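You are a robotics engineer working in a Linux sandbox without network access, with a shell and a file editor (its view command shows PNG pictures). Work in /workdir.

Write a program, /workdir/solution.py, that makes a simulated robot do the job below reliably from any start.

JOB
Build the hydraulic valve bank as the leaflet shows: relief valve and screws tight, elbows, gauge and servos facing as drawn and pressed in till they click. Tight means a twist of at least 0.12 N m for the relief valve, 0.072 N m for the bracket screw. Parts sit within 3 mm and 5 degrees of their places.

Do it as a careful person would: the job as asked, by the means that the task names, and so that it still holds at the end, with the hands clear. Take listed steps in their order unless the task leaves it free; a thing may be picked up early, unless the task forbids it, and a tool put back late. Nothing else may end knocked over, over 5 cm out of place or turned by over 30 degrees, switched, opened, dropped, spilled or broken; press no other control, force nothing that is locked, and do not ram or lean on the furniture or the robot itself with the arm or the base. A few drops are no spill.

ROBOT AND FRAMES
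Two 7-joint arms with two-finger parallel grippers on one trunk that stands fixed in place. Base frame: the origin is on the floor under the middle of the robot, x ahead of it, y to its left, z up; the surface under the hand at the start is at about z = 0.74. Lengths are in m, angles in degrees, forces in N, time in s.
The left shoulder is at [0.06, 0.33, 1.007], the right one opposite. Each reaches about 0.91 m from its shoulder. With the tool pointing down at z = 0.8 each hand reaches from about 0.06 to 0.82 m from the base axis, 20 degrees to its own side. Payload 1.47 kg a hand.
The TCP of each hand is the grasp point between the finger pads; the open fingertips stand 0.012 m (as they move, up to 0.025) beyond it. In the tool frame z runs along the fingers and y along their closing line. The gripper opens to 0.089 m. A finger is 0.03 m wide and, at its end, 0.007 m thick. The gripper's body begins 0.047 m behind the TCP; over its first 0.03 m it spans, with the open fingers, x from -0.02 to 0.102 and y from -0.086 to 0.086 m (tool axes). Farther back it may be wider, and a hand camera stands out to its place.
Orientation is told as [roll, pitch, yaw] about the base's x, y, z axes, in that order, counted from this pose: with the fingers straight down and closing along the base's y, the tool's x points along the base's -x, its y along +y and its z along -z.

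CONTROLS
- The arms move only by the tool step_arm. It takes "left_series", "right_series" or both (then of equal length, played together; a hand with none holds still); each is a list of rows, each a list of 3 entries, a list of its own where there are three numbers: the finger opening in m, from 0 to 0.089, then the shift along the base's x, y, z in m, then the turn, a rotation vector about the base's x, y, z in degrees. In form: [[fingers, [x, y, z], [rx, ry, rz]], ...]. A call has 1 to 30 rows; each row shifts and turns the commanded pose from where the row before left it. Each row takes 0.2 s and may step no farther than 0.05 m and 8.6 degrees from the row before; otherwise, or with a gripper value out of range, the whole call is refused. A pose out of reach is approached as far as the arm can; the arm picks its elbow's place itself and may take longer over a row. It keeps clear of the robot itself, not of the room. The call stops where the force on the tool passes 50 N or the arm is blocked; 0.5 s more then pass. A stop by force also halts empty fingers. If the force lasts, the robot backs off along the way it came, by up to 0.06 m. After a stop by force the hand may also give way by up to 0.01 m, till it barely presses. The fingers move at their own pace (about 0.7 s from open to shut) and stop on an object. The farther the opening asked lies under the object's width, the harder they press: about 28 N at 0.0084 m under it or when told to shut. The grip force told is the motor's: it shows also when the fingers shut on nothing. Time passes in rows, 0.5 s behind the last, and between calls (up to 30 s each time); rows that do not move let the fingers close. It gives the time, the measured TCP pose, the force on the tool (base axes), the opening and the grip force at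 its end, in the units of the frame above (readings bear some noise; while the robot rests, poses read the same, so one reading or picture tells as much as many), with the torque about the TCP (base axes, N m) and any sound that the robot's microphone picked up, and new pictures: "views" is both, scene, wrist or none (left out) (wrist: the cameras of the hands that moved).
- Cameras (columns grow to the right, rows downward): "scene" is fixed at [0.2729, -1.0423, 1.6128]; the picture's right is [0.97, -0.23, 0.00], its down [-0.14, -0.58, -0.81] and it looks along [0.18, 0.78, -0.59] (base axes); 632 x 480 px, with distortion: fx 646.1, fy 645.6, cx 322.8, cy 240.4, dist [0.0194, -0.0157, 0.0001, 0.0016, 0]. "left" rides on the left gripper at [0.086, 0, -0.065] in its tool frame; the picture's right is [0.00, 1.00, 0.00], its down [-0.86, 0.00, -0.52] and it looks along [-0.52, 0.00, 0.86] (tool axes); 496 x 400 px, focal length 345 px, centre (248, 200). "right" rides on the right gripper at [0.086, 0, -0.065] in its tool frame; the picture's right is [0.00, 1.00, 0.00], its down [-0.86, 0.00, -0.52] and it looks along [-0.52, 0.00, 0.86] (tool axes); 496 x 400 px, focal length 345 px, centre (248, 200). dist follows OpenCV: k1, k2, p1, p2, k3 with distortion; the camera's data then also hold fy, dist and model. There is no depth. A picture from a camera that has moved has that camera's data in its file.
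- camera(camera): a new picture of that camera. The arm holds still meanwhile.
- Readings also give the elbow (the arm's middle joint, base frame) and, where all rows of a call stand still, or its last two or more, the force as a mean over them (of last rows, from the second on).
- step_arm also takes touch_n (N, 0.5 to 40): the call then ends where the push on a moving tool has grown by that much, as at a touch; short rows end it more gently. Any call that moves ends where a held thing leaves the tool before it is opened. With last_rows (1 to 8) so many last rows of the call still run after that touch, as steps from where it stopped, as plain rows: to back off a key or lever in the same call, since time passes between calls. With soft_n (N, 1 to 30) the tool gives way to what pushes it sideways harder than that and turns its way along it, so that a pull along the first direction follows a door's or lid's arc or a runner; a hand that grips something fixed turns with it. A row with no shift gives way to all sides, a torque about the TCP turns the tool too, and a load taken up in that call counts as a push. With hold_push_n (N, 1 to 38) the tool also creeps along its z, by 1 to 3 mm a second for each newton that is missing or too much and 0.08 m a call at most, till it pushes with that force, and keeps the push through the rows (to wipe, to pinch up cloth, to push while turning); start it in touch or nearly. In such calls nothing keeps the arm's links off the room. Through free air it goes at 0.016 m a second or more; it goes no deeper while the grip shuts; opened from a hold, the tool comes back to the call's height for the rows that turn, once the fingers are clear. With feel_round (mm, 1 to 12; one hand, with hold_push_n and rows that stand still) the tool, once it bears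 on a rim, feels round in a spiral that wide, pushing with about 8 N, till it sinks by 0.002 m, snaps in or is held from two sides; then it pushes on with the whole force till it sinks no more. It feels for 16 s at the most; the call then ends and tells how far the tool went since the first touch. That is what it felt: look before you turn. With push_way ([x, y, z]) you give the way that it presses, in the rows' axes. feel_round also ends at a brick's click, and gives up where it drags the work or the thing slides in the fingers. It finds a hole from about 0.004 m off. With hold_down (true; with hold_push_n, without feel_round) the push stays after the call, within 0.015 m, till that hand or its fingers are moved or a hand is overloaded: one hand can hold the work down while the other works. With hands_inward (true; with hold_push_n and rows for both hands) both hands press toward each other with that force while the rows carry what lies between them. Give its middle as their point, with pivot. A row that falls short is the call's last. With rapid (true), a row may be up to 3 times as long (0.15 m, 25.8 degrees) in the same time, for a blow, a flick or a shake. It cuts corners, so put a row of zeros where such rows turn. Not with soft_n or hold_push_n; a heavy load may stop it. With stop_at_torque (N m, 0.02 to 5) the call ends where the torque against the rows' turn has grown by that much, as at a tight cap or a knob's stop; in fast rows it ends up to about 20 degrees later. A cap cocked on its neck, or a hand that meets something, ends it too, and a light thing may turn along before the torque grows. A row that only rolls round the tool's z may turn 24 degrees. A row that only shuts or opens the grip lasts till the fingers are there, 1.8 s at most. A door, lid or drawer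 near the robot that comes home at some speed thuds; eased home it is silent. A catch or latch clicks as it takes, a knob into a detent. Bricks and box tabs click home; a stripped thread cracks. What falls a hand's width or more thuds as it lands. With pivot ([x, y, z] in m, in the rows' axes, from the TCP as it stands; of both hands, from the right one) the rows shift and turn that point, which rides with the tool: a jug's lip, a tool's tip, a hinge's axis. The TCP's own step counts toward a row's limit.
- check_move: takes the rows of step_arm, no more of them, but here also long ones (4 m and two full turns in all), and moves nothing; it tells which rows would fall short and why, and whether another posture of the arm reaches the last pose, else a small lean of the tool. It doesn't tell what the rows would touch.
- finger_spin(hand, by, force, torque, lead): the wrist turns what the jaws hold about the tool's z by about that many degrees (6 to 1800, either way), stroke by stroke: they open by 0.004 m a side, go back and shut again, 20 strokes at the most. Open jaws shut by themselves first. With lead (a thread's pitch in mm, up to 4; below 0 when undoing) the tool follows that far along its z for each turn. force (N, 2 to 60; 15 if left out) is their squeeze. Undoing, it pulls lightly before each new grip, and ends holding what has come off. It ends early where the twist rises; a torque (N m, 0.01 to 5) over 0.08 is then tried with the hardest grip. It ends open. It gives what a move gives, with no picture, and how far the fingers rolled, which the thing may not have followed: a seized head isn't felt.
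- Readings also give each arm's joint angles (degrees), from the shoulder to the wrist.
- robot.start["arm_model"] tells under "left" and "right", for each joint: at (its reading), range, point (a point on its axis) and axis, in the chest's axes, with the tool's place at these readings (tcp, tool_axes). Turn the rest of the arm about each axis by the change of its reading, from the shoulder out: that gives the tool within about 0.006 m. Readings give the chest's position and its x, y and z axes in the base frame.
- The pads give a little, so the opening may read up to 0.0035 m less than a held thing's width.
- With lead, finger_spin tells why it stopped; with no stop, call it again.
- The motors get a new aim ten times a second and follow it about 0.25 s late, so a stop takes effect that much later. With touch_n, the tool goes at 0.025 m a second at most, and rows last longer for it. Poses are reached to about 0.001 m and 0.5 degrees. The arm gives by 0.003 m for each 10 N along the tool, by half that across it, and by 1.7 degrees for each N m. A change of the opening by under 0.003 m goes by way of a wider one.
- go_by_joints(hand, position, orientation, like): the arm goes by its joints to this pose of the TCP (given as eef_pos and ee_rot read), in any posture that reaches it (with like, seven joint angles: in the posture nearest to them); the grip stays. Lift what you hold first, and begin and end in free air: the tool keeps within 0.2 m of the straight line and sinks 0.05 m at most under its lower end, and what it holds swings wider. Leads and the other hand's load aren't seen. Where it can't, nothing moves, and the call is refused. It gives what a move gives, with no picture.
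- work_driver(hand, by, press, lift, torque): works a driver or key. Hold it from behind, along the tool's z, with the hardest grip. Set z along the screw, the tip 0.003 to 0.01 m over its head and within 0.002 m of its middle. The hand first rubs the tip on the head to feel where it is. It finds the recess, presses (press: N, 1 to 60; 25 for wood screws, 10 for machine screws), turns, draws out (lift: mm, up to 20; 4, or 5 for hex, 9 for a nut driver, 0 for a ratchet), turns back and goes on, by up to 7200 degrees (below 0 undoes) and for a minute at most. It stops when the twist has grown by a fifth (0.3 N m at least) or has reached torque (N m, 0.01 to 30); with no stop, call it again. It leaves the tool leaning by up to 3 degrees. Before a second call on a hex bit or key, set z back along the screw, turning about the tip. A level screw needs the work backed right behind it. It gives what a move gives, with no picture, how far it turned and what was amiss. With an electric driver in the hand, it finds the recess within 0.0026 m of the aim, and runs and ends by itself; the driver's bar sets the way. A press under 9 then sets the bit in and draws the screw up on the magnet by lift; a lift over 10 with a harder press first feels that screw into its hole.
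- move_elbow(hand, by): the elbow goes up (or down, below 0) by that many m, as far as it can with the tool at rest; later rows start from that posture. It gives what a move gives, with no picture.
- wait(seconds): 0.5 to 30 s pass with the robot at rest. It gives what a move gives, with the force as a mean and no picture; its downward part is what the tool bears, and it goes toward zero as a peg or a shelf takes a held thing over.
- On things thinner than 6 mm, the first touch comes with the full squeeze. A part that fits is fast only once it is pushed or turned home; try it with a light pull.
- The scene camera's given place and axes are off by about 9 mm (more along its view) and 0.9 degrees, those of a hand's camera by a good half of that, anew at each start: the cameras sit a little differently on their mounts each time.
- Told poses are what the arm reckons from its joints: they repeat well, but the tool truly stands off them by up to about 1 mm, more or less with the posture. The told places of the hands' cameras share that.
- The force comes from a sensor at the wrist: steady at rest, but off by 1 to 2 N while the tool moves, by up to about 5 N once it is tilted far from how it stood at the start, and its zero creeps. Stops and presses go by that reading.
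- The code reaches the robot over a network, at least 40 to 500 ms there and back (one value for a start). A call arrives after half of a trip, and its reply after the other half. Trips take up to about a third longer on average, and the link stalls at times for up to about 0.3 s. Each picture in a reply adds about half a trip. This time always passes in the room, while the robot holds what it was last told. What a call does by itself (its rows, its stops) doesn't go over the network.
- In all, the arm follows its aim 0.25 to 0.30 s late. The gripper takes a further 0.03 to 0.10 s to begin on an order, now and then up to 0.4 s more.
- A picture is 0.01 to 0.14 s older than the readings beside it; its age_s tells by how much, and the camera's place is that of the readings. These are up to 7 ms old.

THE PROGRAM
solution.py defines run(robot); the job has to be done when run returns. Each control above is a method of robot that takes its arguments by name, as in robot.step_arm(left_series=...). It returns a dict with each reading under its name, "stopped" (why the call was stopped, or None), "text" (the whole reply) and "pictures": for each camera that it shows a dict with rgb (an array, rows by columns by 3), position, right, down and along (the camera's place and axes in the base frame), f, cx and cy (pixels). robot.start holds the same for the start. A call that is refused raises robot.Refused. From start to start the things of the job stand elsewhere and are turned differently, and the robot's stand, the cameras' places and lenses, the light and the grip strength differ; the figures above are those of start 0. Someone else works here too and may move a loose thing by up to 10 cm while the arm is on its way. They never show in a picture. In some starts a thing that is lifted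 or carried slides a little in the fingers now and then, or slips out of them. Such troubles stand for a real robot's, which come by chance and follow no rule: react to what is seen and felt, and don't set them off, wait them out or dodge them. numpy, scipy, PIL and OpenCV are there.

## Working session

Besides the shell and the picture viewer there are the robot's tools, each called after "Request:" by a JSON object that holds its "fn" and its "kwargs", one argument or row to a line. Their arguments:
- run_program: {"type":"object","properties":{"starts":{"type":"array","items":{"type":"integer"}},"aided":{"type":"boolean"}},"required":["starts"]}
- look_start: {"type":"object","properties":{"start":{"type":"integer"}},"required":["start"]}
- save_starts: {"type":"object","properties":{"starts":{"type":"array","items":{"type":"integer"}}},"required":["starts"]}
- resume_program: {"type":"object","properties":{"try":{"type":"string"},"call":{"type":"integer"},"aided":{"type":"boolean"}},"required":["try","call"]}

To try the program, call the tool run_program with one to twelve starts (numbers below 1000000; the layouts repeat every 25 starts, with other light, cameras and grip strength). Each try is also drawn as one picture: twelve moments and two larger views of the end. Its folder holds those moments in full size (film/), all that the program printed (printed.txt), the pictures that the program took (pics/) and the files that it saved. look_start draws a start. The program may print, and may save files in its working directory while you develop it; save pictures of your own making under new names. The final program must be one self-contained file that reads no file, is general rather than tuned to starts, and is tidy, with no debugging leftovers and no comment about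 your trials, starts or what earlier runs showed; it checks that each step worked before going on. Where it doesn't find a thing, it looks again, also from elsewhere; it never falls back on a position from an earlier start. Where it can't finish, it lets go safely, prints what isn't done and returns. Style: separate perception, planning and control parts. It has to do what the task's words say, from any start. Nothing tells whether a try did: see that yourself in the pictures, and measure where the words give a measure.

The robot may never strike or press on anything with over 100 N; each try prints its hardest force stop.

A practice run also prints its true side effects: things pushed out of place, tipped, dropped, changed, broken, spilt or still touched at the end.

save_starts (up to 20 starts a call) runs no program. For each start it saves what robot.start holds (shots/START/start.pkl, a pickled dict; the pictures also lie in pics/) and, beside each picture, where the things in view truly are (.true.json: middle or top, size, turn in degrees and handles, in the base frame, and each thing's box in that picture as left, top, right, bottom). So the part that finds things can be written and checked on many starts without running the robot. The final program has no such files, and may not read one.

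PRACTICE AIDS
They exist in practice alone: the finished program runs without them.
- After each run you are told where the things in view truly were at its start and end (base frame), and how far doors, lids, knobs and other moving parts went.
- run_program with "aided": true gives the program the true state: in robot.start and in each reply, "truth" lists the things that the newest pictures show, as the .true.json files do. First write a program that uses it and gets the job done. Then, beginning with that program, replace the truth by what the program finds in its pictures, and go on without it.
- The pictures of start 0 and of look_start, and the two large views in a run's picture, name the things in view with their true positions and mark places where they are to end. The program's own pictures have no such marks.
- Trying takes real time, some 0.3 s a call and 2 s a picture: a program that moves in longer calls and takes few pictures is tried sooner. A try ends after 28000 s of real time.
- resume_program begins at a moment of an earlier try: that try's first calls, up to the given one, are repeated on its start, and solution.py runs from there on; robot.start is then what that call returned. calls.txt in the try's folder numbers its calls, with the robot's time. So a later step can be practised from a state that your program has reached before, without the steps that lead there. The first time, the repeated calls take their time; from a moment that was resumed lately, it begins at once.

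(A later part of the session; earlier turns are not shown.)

View /workdir/tmp/a.png

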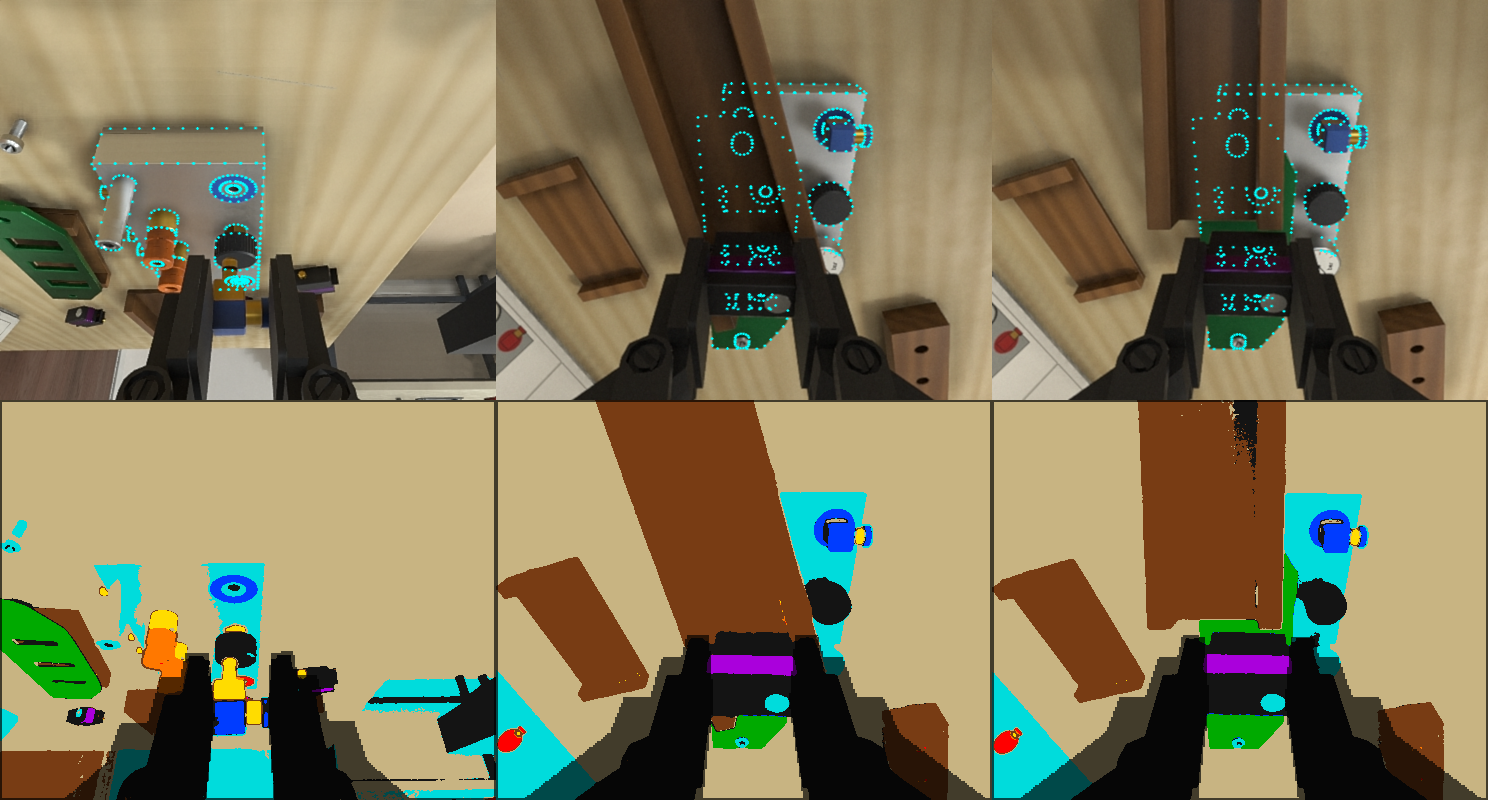

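```bash
cd /workdir; wc -l src/*.py; cat src/f_control.py
```

```text
    85 src/a_geometry.py
   217 src/b_models.py
   344 src/c_views.py
   354 src/d_search.py
   535 src/e_planning.py
   581 src/f_control.py
  2116 total

# ======================================================================================
# Control
# ======================================================================================

LOOKING_WIDTH = 60 * MM
RETREAT = 45 * MM
MOST_STEPS = 40
PROBES = [0 * X, *turn(Z, np.arange(0, 720, 120) + [0, 0, 0, 60, 60, 60]) @ X * 1.4 * MM, *turn(Z, np.arange(0, 1080, 108)) @ X * 2.6 * MM]


class NoWay(Mishap):
    """The robot does not go the way that was planned."""


class Slip(Mishap):
    """The held part has left the fingers."""


class Askew(Mishap):
    """The part in a seat has to be taken out and fitted anew."""


class Arm:
    """One arm with its gripper and its camera."""

    def __init__(self, robot, side):
        self.robot, self.side = robot, side
        self.chain, self.camera = Chain(robot.start, side), Camera()
        self.held = None  # the part between the fingers, with its pose in the tool's frame
        self.hold = None
        self.clicked = False  # the last thing heard was a part going home
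        self.note(robot.start)
        self.opening = min(self.gap, 0.089)

    @property
    def stance(self):
        return Stance(self.side, self.tool, self.joints)

    def note(self, reply, may_stop=False):
        """Takes in a reply's readings, and tells whether the call was stopped."""
        rotation = Rotation.from_euler("xyz", reply[f"{self.side}_ee_rot"], degrees=True).as_matrix()
        self.tool = pose(rotation @ TOOL_DOWN, reply[f"{self.side}_eef_pos"])
        self.joints, self.gap = np.array(reply[f"{self.side}_joint angles"]), reply[f"{self.side}_finger_gap"]
        self.push, self.stopped = reply[f"{self.side}_force"][2], reply.get("stopped") or ""
        self.listen(reply)
        if self.held and self.gap < 2 * MM:
            self.held = None
            raise Slip("the part has slipped out of the fingers")
        if self.stopped and not may_stop:
            raise Mishap(self.stopped)
        return bool(self.stopped)

    def listen(self, reply):
        for sound in re.findall(r"\b(snap|click|pop)\b", reply.get("text", "").partition("heard")[2]):
            self.clicked = sound != "pop"

    def steps(self, shift, twist, count, **options):
        """Shifts and turns the tool in equal rows, and tells whether it was stopped on the way."""
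        row = [float(self.opening), np.divide(shift, count).tolist(), np.divide(twist, count).tolist()]
        return any(self.note(self.robot.step_arm(**{f"{self.side}_series": [row] * min(30, left)}, **options), bool(options))
                   for left in range(count, 0, -30))

    def move(self, goal, stride=0.025, **options):
        """Goes straight to a pose."""
        shift, twist = goal[:3, 3] - self.tool[:3, 3], np.degrees(rotvec(goal[:3, :3] @ self.tool[:3, :3].T))
        return self.steps(shift, twist, int(max(norm(shift) / stride, norm(twist) / 6)) + 1, **options)

    def rise(self, height, stride=0.015, **options):
        return self.move(shifted(self.tool, height * Z), stride, **options)

    def swing(self, joints, splits=4):
        """Goes by the joints to a posture; in shorter legs, where the robot finds no way at once."""
        tool = self.chain.forward(joints[None])[0][0]
        angles = Rotation.from_matrix(tool[:3, :3] @ TOOL_DOWN).as_euler("xyz", degrees=True)
        try:
            self.note(self.robot.go_by_joints(hand=self.side, position=tool[:3, 3].tolist(), orientation=angles.tolist(),
                                              like=joints.tolist()))
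        except self.robot.Refused:
            if not splits:
                raise NoWay("there is no free way for the arm") from None
            self.swing((self.joints + joints) / 2, splits - 1)
            self.swing(joints, splits - 1)

    def set_fingers(self, opening):
        if abs(opening - self.opening) > MM:
            self.opening = opening
            self.steps((0, 0, 0), (0, 0, 0), 1)

    def picture(self):
        reply = self.robot.camera(camera=self.side)
        self.listen(reply)
        return View(self.camera, reply["pictures"][self.side], self.tool, self.gap)

    def look(self):
        """A view without the held part, whose pose in the fingers is checked first."""
        view = self.picture().develop()
        if not self.held:
            return view
        self.held.pose = find_held(self.held, view)
        return view.behind(self.held.kind.shape, self.tool @ self.held.pose)

    def calibrate(self):
        views = []
        for opening in (0.02, 0.05, 0.089):
            self.set_fingers(opening)
            views.append(self.picture())
        self.camera.calibrate(views)

    def come_down(self, goal):
        """Lowers the open hand to a pose from over it."""
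        if self.move(shifted(goal, 16 * MM * Z), 5 * MM, touch_n=6) or (
                self.move(goal, 2 * MM, touch_n=4) and self.tool[2, 3] > goal[2, 3] + 2 * MM):
            raise Mishap("the fingers met something on their way down")
        if not self.stopped and norm(goal[:3, 3] - self.tool[:3, 3]) > 0.6 * MM:
            self.move(goal, touch_n=4)

    def grip(self, width, rough=False):
        self.set_fingers(0)
        if self.gap < 2 * MM or not (rough or -4 * MM < self.gap - width < 2 * MM):
            self.set_fingers(width + PLAY)
            raise Mishap("the fingers did not shut squarely on the part")

    def take(self, part, hold):
        """Comes down on a part and shuts the fingers on it. Returns it with its pose in the tool's frame."""
        goal = part.pose @ hold.tool
        self.come_down(goal)
        short = apply(inverse(self.tool), goal[:3, 3]) * [1, 0, 1]
        self.grip(hold.width, hold.rough)
        return Thing(part.kind, shifted(inverse(hold.tool), short))

    def let_go(self, width):
        self.held = None
        self.set_fingers(width + PLAY)
        self.rise(RETREAT)

    def roll(self, angle, step=20, **options):
        """Turns the hand about its own axis, counter-clockwise as seen from above."""
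        return self.steps((0, 0, 0), -angle * self.tool[:3, 2], int(abs(angle) / step) + 1, **options)

    def touch_down(self, force):
        self.rise(-18 * MM, MM, touch_n=force)

    def pull(self, height):
        """Lifts the gripped part a little, and tells whether its seat holds it fast."""
        before = self.push
        self.rise(height)
        return self.push < min(before, 0) - 1.8

    def swivel(self, angle):
        """Draws a part a little way out of its seat, and turns it there."""
        for _ in range(10):
            if not (self.pull(3.5 * MM) or self.clicked):
                return self.roll(angle, 6)
            self.touch_down(6)
        raise Mishap("the part can't be turned in its seat")

    def press_in(self):
        """Presses a part home. If no click is heard, a light pull tells whether it is fast."""
        self.touch_down(14)
        if not self.clicked:
            self.clicked = self.pull(1.5 * MM)
            self.touch_down(20)


class Screwing:
    """The strokes by which a hand, open round a part's head, runs it down its thread and tightens it."""

    FREE_TURN = 1000  # degrees that the relief valve goes before it nears its seat

    def __init__(self, arm, width, angle):
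        self.arm, self.width, self.angle, self.short = arm, width, angle, max(angle / 2, -44)
        self.start, self.first_roll = arm.tool, arm.joints[6]

    def go_back(self):
        self.arm.set_fingers(self.width + PLAY)
        self.arm.rise(self.start[2, 3] - self.arm.tool[2, 3])
        self.arm.roll(np.copysign(self.arm.joints[6] - self.first_roll, -self.angle))
        self.arm.move(self.start)

    def spin(self, angle):
        """Long, quick strokes, till the part has gone so far or holds back."""
        arm = self.arm
        for done in np.arange(0, angle, -self.angle):
            arm.set_fingers(0)
            free = arm.gap > self.width / 2 and not arm.roll(max(self.angle, done - angle), stop_at_torque=0.08) and arm.gap > self.width / 2
            self.go_back()
            if not free:
                break

    def run_down(self):
        self.spin(self.FREE_TURN)

    def meets(self, twist):
        """Turns the gripped part slowly, and tells whether it met a twist."""
        arm = self.arm
        return arm.roll(self.short, 3, stop_at_torque=twist) and "torque grew" in arm.stopped and arm.gap > self.width / 2

    def resists(self, twist):
        """One tightening stroke. Bearing down keeps the block from turning."""
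        self.arm.grip(self.width)
        self.arm.rise(-2.5 * MM)
        met = self.meets(twist)
        self.go_back()
        return met

    def tighten(self, most, least):
        """Tells whether the part has come tight. Weak fingers never feel the full twist, so less is asked with each stroke."""
        self.run_down()
        return any(self.resists(most / 2) and any(map(self.resists, np.linspace(most, least, 7))) for _ in range(8))


class LowScrewing(Screwing):
    """Strokes for a bracket screw. The fingertips only hold its head firmly where they touch the plate."""

    HEAD, LEAD, THREAD = 4 * MM, 0.8 * MM, 5 * MM

    def __init__(self, arm, width, angle):
        arm.touch_down(3)
        self.plate = arm.tool[2, 3] - finger_reach(arm.gap)
        arm.rise(1.5 * MM)
        super().__init__(arm, width, angle)

    def head_height(self):
        """How far the head stands over the plate, as the shut fingertips feel it."""
        arm = self.arm
        arm.rise(15 * MM)
        arm.set_fingers(0)
        arm.touch_down(3)
        height = arm.tool[2, 3] - finger_reach(0) - self.plate - self.HEAD
        arm.rise(2 * MM)
        if height > self.THREAD + 2 * MM:
            raise Askew("the screw has not found its hole")
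        self.go_back()
        return height

    def run_down(self):
        for _ in range(6):
            height = self.head_height()
            if height < MM:
                for _ in np.arange(-110, height / self.LEAD * 360, -2 * self.short):
                    self.resists(0.04)
                return
            self.spin(height / self.LEAD * 360 + 270)
        raise Mishap("the screw does not go down")

    def resists(self, twist):
        """One tightening stroke. The pads slip on so small a head before it comes to harm, and draw it tighter as they do."""
        self.arm.touch_down(3)
        self.arm.grip(self.width)
        met = self.meets(twist)
        self.arm.roll(self.short, 3)
        self.go_back()
        return met


class Job:
    """Fills the seats one by one. One arm works at a time; the other waits at its side of the bench."""

    def __init__(self, robot):
        self.robot = robot
        self.arms = {side: Arm(robot, side) for side in ("left", "right")}
        self.arm = self.arms["right"]
        self.bench = Workbench()
        self.surveys = self.setbacks = 0
        self.placed = None     # the part that stands in the seat in hand
        self.fast = False      # it has clicked or come tight
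        self.lost_at = None    # where a part was when it went missing

    def planner(self, moved=None):
        return Planner(self.bench, {side: arm.chain for side, arm in self.arms.items()}, moved, self.setbacks)

    # Getting about

    def travel(self, goal, width):
        """Takes an arm to a stance over whatever is in the way. It arrives with its fingers open for a width."""
        if goal.side != self.arm.side:
            self.park()
            self.arm = self.arms[goal.side]
        arm, planner = self.arm, self.planner()
        load = apply(arm.held.pose, arm.held.kind.shape.corners) if arm.held else np.zeros((1, 3))
        for lowest in (0, 0.16, 0.27):
            with contextlib.suppress(NoWay):
                via, postures = planner.route(arm.stance, goal, width, load, lowest)
                if norm(via[:3, 3] - arm.tool[:3, 3]) > 2 * MM:
                    arm.move(via)
                arm.set_fingers(0 if arm.held else width + PLAY)
                for joints in postures:
                    arm.swing(joints)
                if norm(goal.tool[:3, 3] - arm.tool[:3, 3]) > 8 * MM:
                    arm.move(goal.tool)
                return
        raise Mishap("there is no free way for the arm")

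    def park(self):
        self.travel(self.planner().stance(self.arm.side, survey_poses(self.arm.chain)[-1]), LOOKING_WIDTH)

    # Looking

    def survey(self):
        """Looks the whole bench over with both cameras."""
        views, planner = [], self.planner()
        for side in sorted(self.arms, key=lambda name: name != self.arm.side):
            own = []
            for tool in survey_poses(self.arms[side].chain, self.surveys):
                with contextlib.suppress(Mishap):
                    self.travel(planner.stance(side, tool), 0.089 - PLAY)
                    if not (own or self.surveys):
                        self.arm.calibrate()
                    own.append(self.arm.picture())
            if not self.surveys:
                self.arm.camera.learn_bench(own)
            views += [view.develop() for view in own]
        self.surveys += 1
        self.bench.survey(views)

    def inspect(self, point, distance=0.15, earlier=()):
        """Two views of a place from different sides, counting an earlier one."""
        views = list(earlier)
        while len(views) < 2:
            arms = [self.arm] + [arm for arm in self.arms.values() if arm is not self.arm and not (views or self.arm.held)]
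            self.travel(self.planner().viewpoint(point, distance, {arm.side: arm.joints for arm in arms}, views), LOOKING_WIDTH)
            views.append(self.arm.look())
        return views

    def examine(self, part):
        """Finds out from close by how a part lies."""
        views = self.inspect(part.middle, 0.13 + part.kind.shape.radius)
        for found in self.search_anew(part, views):
            found.sure, found.failures = norm(found.middle - part.middle) < 0.04, part.failures

    def search_anew(self, part, views):
        self.bench.loose.remove(part)
        found = self.bench.search(part.kind, views)
        self.lost_at = None if found else part.middle
        return found

    def look_for(self, kind):
        """Looks for a missing part round where it was last seen, or else all over the bench."""
        if self.lost_at is None:
            self.survey()
        else:
            point, self.lost_at = np.r_[self.lost_at[:2], TABLE], None
            self.bench.search(kind, self.inspect(point, 0.3))

    def follow_block(self, views):
        if not self.bench.follow_block(views):
            raise Mishap("the block is not where it was")

    def look_for_block(self):
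        """Finds the block after it has moved. The part that stands in its seat has gone along."""
        before = self.bench.block.pose
        self.bench.block.failures += 1
        self.arm.rise(max(0, TABLE + 0.16 - self.arm.tool[2, 3]))
        if not self.bench.find_block(self.inspect(self.bench.block.middle, 0.24 + 0.04 * (self.bench.block.failures % 4))):
            raise Mishap("the block is not to be seen")
        if self.placed:
            self.placed.pose = self.bench.block.pose @ inverse(before) @ self.placed.pose

    # Handling

    def fetch(self, part, seat):
        """Picks a part up. One that is hard to get at is first drawn or lifted into the open."""
        planner = self.planner(part)
        part.failures, part.sure = part.failures + 1, False
        grasp, otherwise = planner.grasp(part, seat, self.arm.side), part.failures % 3 == 0
        dragging = bool(grasp) == otherwise and planner.dragging(part)
        if dragging:
            self.drag(part, *dragging)
            return
        grasp = grasp or planner.grasp(part, seat, self.arm.side, rough=True)
        if not grasp:
            raise Mishap(f"there is no way to take hold of the {part.kind.name}")
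        self.pick(part, *grasp)

    def drag(self, part, stance, shift):
        self.travel(self.planner(part).hover(stance, 0, ((0, 35), (0, 20))), 0)
        self.arm.set_fingers(0)
        if self.arm.move(shifted(stance.tool, -4 * MM * Z), 2 * MM, touch_n=3):
            self.arm.steps(shift, (0, 0, 0), 12, hold_push_n=3, push_way=[0, 0, -1])
            part.pose = shifted(part.pose, shift)
        self.arm.rise(RETREAT)

    def pick(self, part, stance, hold):
        self.travel(self.planner(part).hover(stance, hold.width, ((45, 30), (25, 35), (0, 45), (0, 30))), hold.width)
        arm, views = self.arm, [self.arm.look()]
        found = follow(part, self.bench.before_block(views), FLAT)
        if found.merit < LEAST_MERIT:
            raise Mishap(f"the {part.kind.name} is not where it was")
        part.pose = found.pose
        try:
            arm.held, arm.hold = arm.take(part, hold), hold
            self.bench.loose.remove(part)
        finally:
            arm.rise(RETREAT, 0.01)
        arm.look()

    def deliver(self, seat):
        """Takes the held part to its seat or, if it can't get there in this hold, to a better place on the bench."""
        arm = self.arm
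        hold = replace(arm.hold, tool=inverse(arm.held.pose))
        seating = arm.held.failures < 2 and self.planner().seating(arm.side, seat, hold)
        if seating:
            self.insert(seat, *seating)
        else:
            self.lay_down(seat)

    def lay_down(self, seat):
        arm, planner = self.arm, self.planner()
        part = Thing(arm.held.kind, arm.tool @ arm.held.pose)
        part.pose = planner.laying(arm.side, part, seat, replace(arm.hold, tool=inverse(arm.held.pose)))
        goal = part.pose @ inverse(arm.held.pose)
        self.travel(planner.hover(planner.stance(arm.side, goal), arm.hold.width, ((0, 35), (0, 20))), arm.hold.width)
        if not arm.move(shifted(goal, 6 * MM * Z), 5 * MM, touch_n=4):
            arm.move(shifted(goal, -3 * MM * Z), 1.5 * MM, touch_n=2.5)
        self.bench.loose.append(part)
        arm.let_go(arm.hold.width)

    def insert(self, seat, angle, rise):
        """Lowers the held part into its seat by sight and by feel, and lets it go at the height `rise` or where it stops."""
        arm, fitting, planner = self.arm, FITTINGS[seat.kind], self.planner()

        def aim(height):
            return shifted(self.bench.seat_pose(seat) @ pose(turn(Z, angle)), height * Z) @ inverse(arm.held.pose)

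        def height():
            return (arm.tool - aim(0))[2, 3]

        def enters(shift):
            arm.move(shifted(aim(max(height(), fitting.depth * MM) + 2 * MM * shift.any()), shift), touch_n=4)
            for _ in range(2):
                arm.rise(rise - MM - height(), 1.5 * MM, touch_n=3)
                if height() < (fitting.depth * MM + (rise if fitting.twists else fitting.let_go[1] * MM)) / 2:
                    return True
            return False

        offsets = [(0, fitting.depth + above - rise / MM) for above in (35, 25, 15)]
        self.travel(planner.hover(planner.stance(arm.side, aim(rise)), arm.hold.width, offsets), arm.hold.width)
        arm.clicked = False
        try:
            for above in (10, 4, 2):
                self.follow_block([arm.look()])
                arm.move(aim((fitting.depth + above) * MM), 4 * MM, touch_n=4)
            if not any(enters(shift) for shift in PROBES if height() < (fitting.depth + 4) * MM):
                arm.held.failures += 1
                raise Mishap(f"the {seat.name} did not go in")
        except Mishap:
            arm.rise(25 * MM)
            raise
        self.placed = Thing(seat.kind, arm.tool @ arm.held.pose)
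        self.bench.loose.append(self.placed)
        arm.let_go(arm.hold.width)
        self.fast = fitting.clicks and arm.clicked

    def find_placed(self, seat, views):
        """Finds the part in its seat anew. Returns how far it has to be turned, or None if it isn't seen there."""
        self.follow_block([view.behind(seat.kind.shape, self.placed.pose) for view in views])
        found = faced(find_seated(seat.kind, self.bench.seat_pose(seat), self.bench.before_block(views)), views)
        if not found or found.merit < 0.9 * LEAST_MERIT:
            return None
        self.placed.pose = pose(pointed(found.pose[:3, :3]), found.pose[:3, 3])
        return wrap(heading(self.bench.block.pose[:3, 0]) - heading(found.pose[:3, 0]))

    def height(self, seat):
        return (self.placed.pose - self.bench.seat_pose(seat))[2, 3]

    def check(self, seat):
        """Looks at the part in its seat, and works on it if it isn't finished."""
        fitting, views = FITTINGS[seat.kind], [self.arm.look()]
        steep = angle_between(views[0].eye - self.placed.middle, Z) < 55 and views[0].sees(self.placed.middle)
        angle = self.find_placed(seat, views) if steep else None
        if angle is None:
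            views = self.inspect(self.placed.middle, earlier=views if steep else ())
            angle = self.find_placed(seat, views)
        if angle is None:
            self.search_anew(self.placed, views)
            self.placed = None
            raise Mishap(f"the {seat.name} is not in its seat")
        height = self.height(seat) / MM
        home = (self.fast and height < 3.5) or (height < 2 and not fitting.last_grip)
        if home and not (fitting.clicks and abs(angle) > (3.5 if fitting.swivels else 90)):
            self.bench.loose.remove(self.placed)
            self.bench.fit(seat)
            self.placed = None
        elif fitting.last_grip and height < fitting.depth and (fitting.swivels or abs(angle) < 90):
            self.fast = home
            self.fasten(seat, -200 if fitting.twists else angle * fitting.swivels)
        else:
            raise Askew(f"the {seat.name} sits askew")

    def fasten(self, seat, angle):
        """Takes the part in its seat from straight above, to turn it by an angle and press it in, or to screw it tight."""
        fitting, planner = FITTINGS[seat.kind], self.planner(self.placed)

        def target():
            return Thing(seat.kind, shifted(self.placed.pose, -self.height(seat) * Z * fitting.swivels))

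        grip = planner.last_grip(target(), angle, self.arm.side)
        if not grip:
            raise Askew(f"the {seat.name} can't be reached from above")
        stance, hold, room = grip
        self.travel(planner.hover(stance, hold.width, ((0, 45), (0, 35), (0, 25))), hold.width)
        arm, needed = self.arm, self.find_placed(seat, [self.arm.look()])
        if needed is None:
            raise Mishap(f"the {seat.name} can't be made out")
        if seat.kind.round:
            hold.tool = pose(self.placed.pose[:3, :3].T @ stance.tool[:3, :3], hold.tool[:3, 3])
        arm.clicked, self.fast, tight = self.fast, False, False
        try:
            arm.come_down(target().pose @ hold.tool)
            if fitting.twists:
                tight = (LowScrewing if seat.kind is SCREW else Screwing)(arm, hold.width, room).tighten(*fitting.twists)
            elif fitting.swivels or not arm.clicked:
                arm.grip(hold.width)
                if fitting.swivels and abs(needed) > 1.5:
                    arm.swivel(room + wrap(needed - angle))
                if room == angle:
                    arm.press_in()
        finally:
            arm.let_go(hold.width)
            self.fast = tight if fitting.twists else arm.clicked

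    # The job

    def step(self, seat):
        """Does the next thing that a seat needs, by what is known now."""
        parts = parts_for(seat, self.bench)
        if not self.bench.block.sure:
            self.look_for_block()
        elif self.arm.held:
            self.deliver(seat)
        elif self.placed:
            self.check(seat)
        elif self.lost_at is not None or not parts:
            self.look_for(seat.kind)
        elif not parts[0].sure:
            self.examine(parts[0])
        else:
            self.fetch(parts[0], seat)

    def fill(self, seat):
        """Works on a seat till it is finished, and tells whether it is."""
        self.setbacks = 0
        for _ in range(MOST_STEPS):
            try:
                self.step(seat)
            except Mishap as mishap:
                print(f"{seat.name}: {mishap}")
                self.setbacks += 1
                if isinstance(mishap, Slip):
                    self.lost_at = self.arm.tool[:3, 3]
                elif isinstance(mishap, Askew):
                    self.placed.sure, self.placed = seat.kind is not SCREW, None
            if seat in self.bench.fitted:
                return True
        return False

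    def build(self):
        for self.arm in self.arms.values():
            self.park()
        while not self.bench.block and self.surveys < 3:
            self.survey()
        while self.bench.block and len(self.bench.fitted) < len(SEATS) and self.fill(next_seat(self.bench)):
            pass

    def leave(self):
        """Puts down what is held, takes the hand away and tells what is left undone."""
        with contextlib.suppress(Mishap):
            if self.arm.held:
                self.lay_down(next_seat(self.bench))
            self.park()
        undone = [seat.name for seat in SEATS if seat not in self.bench.fitted]
        print("Not done: " + ", ".join(undone) if undone else "The valve bank is built.")


def run(robot):
    job = Job(robot)
    try:
        job.build()
    finally:
        job.leave()
```

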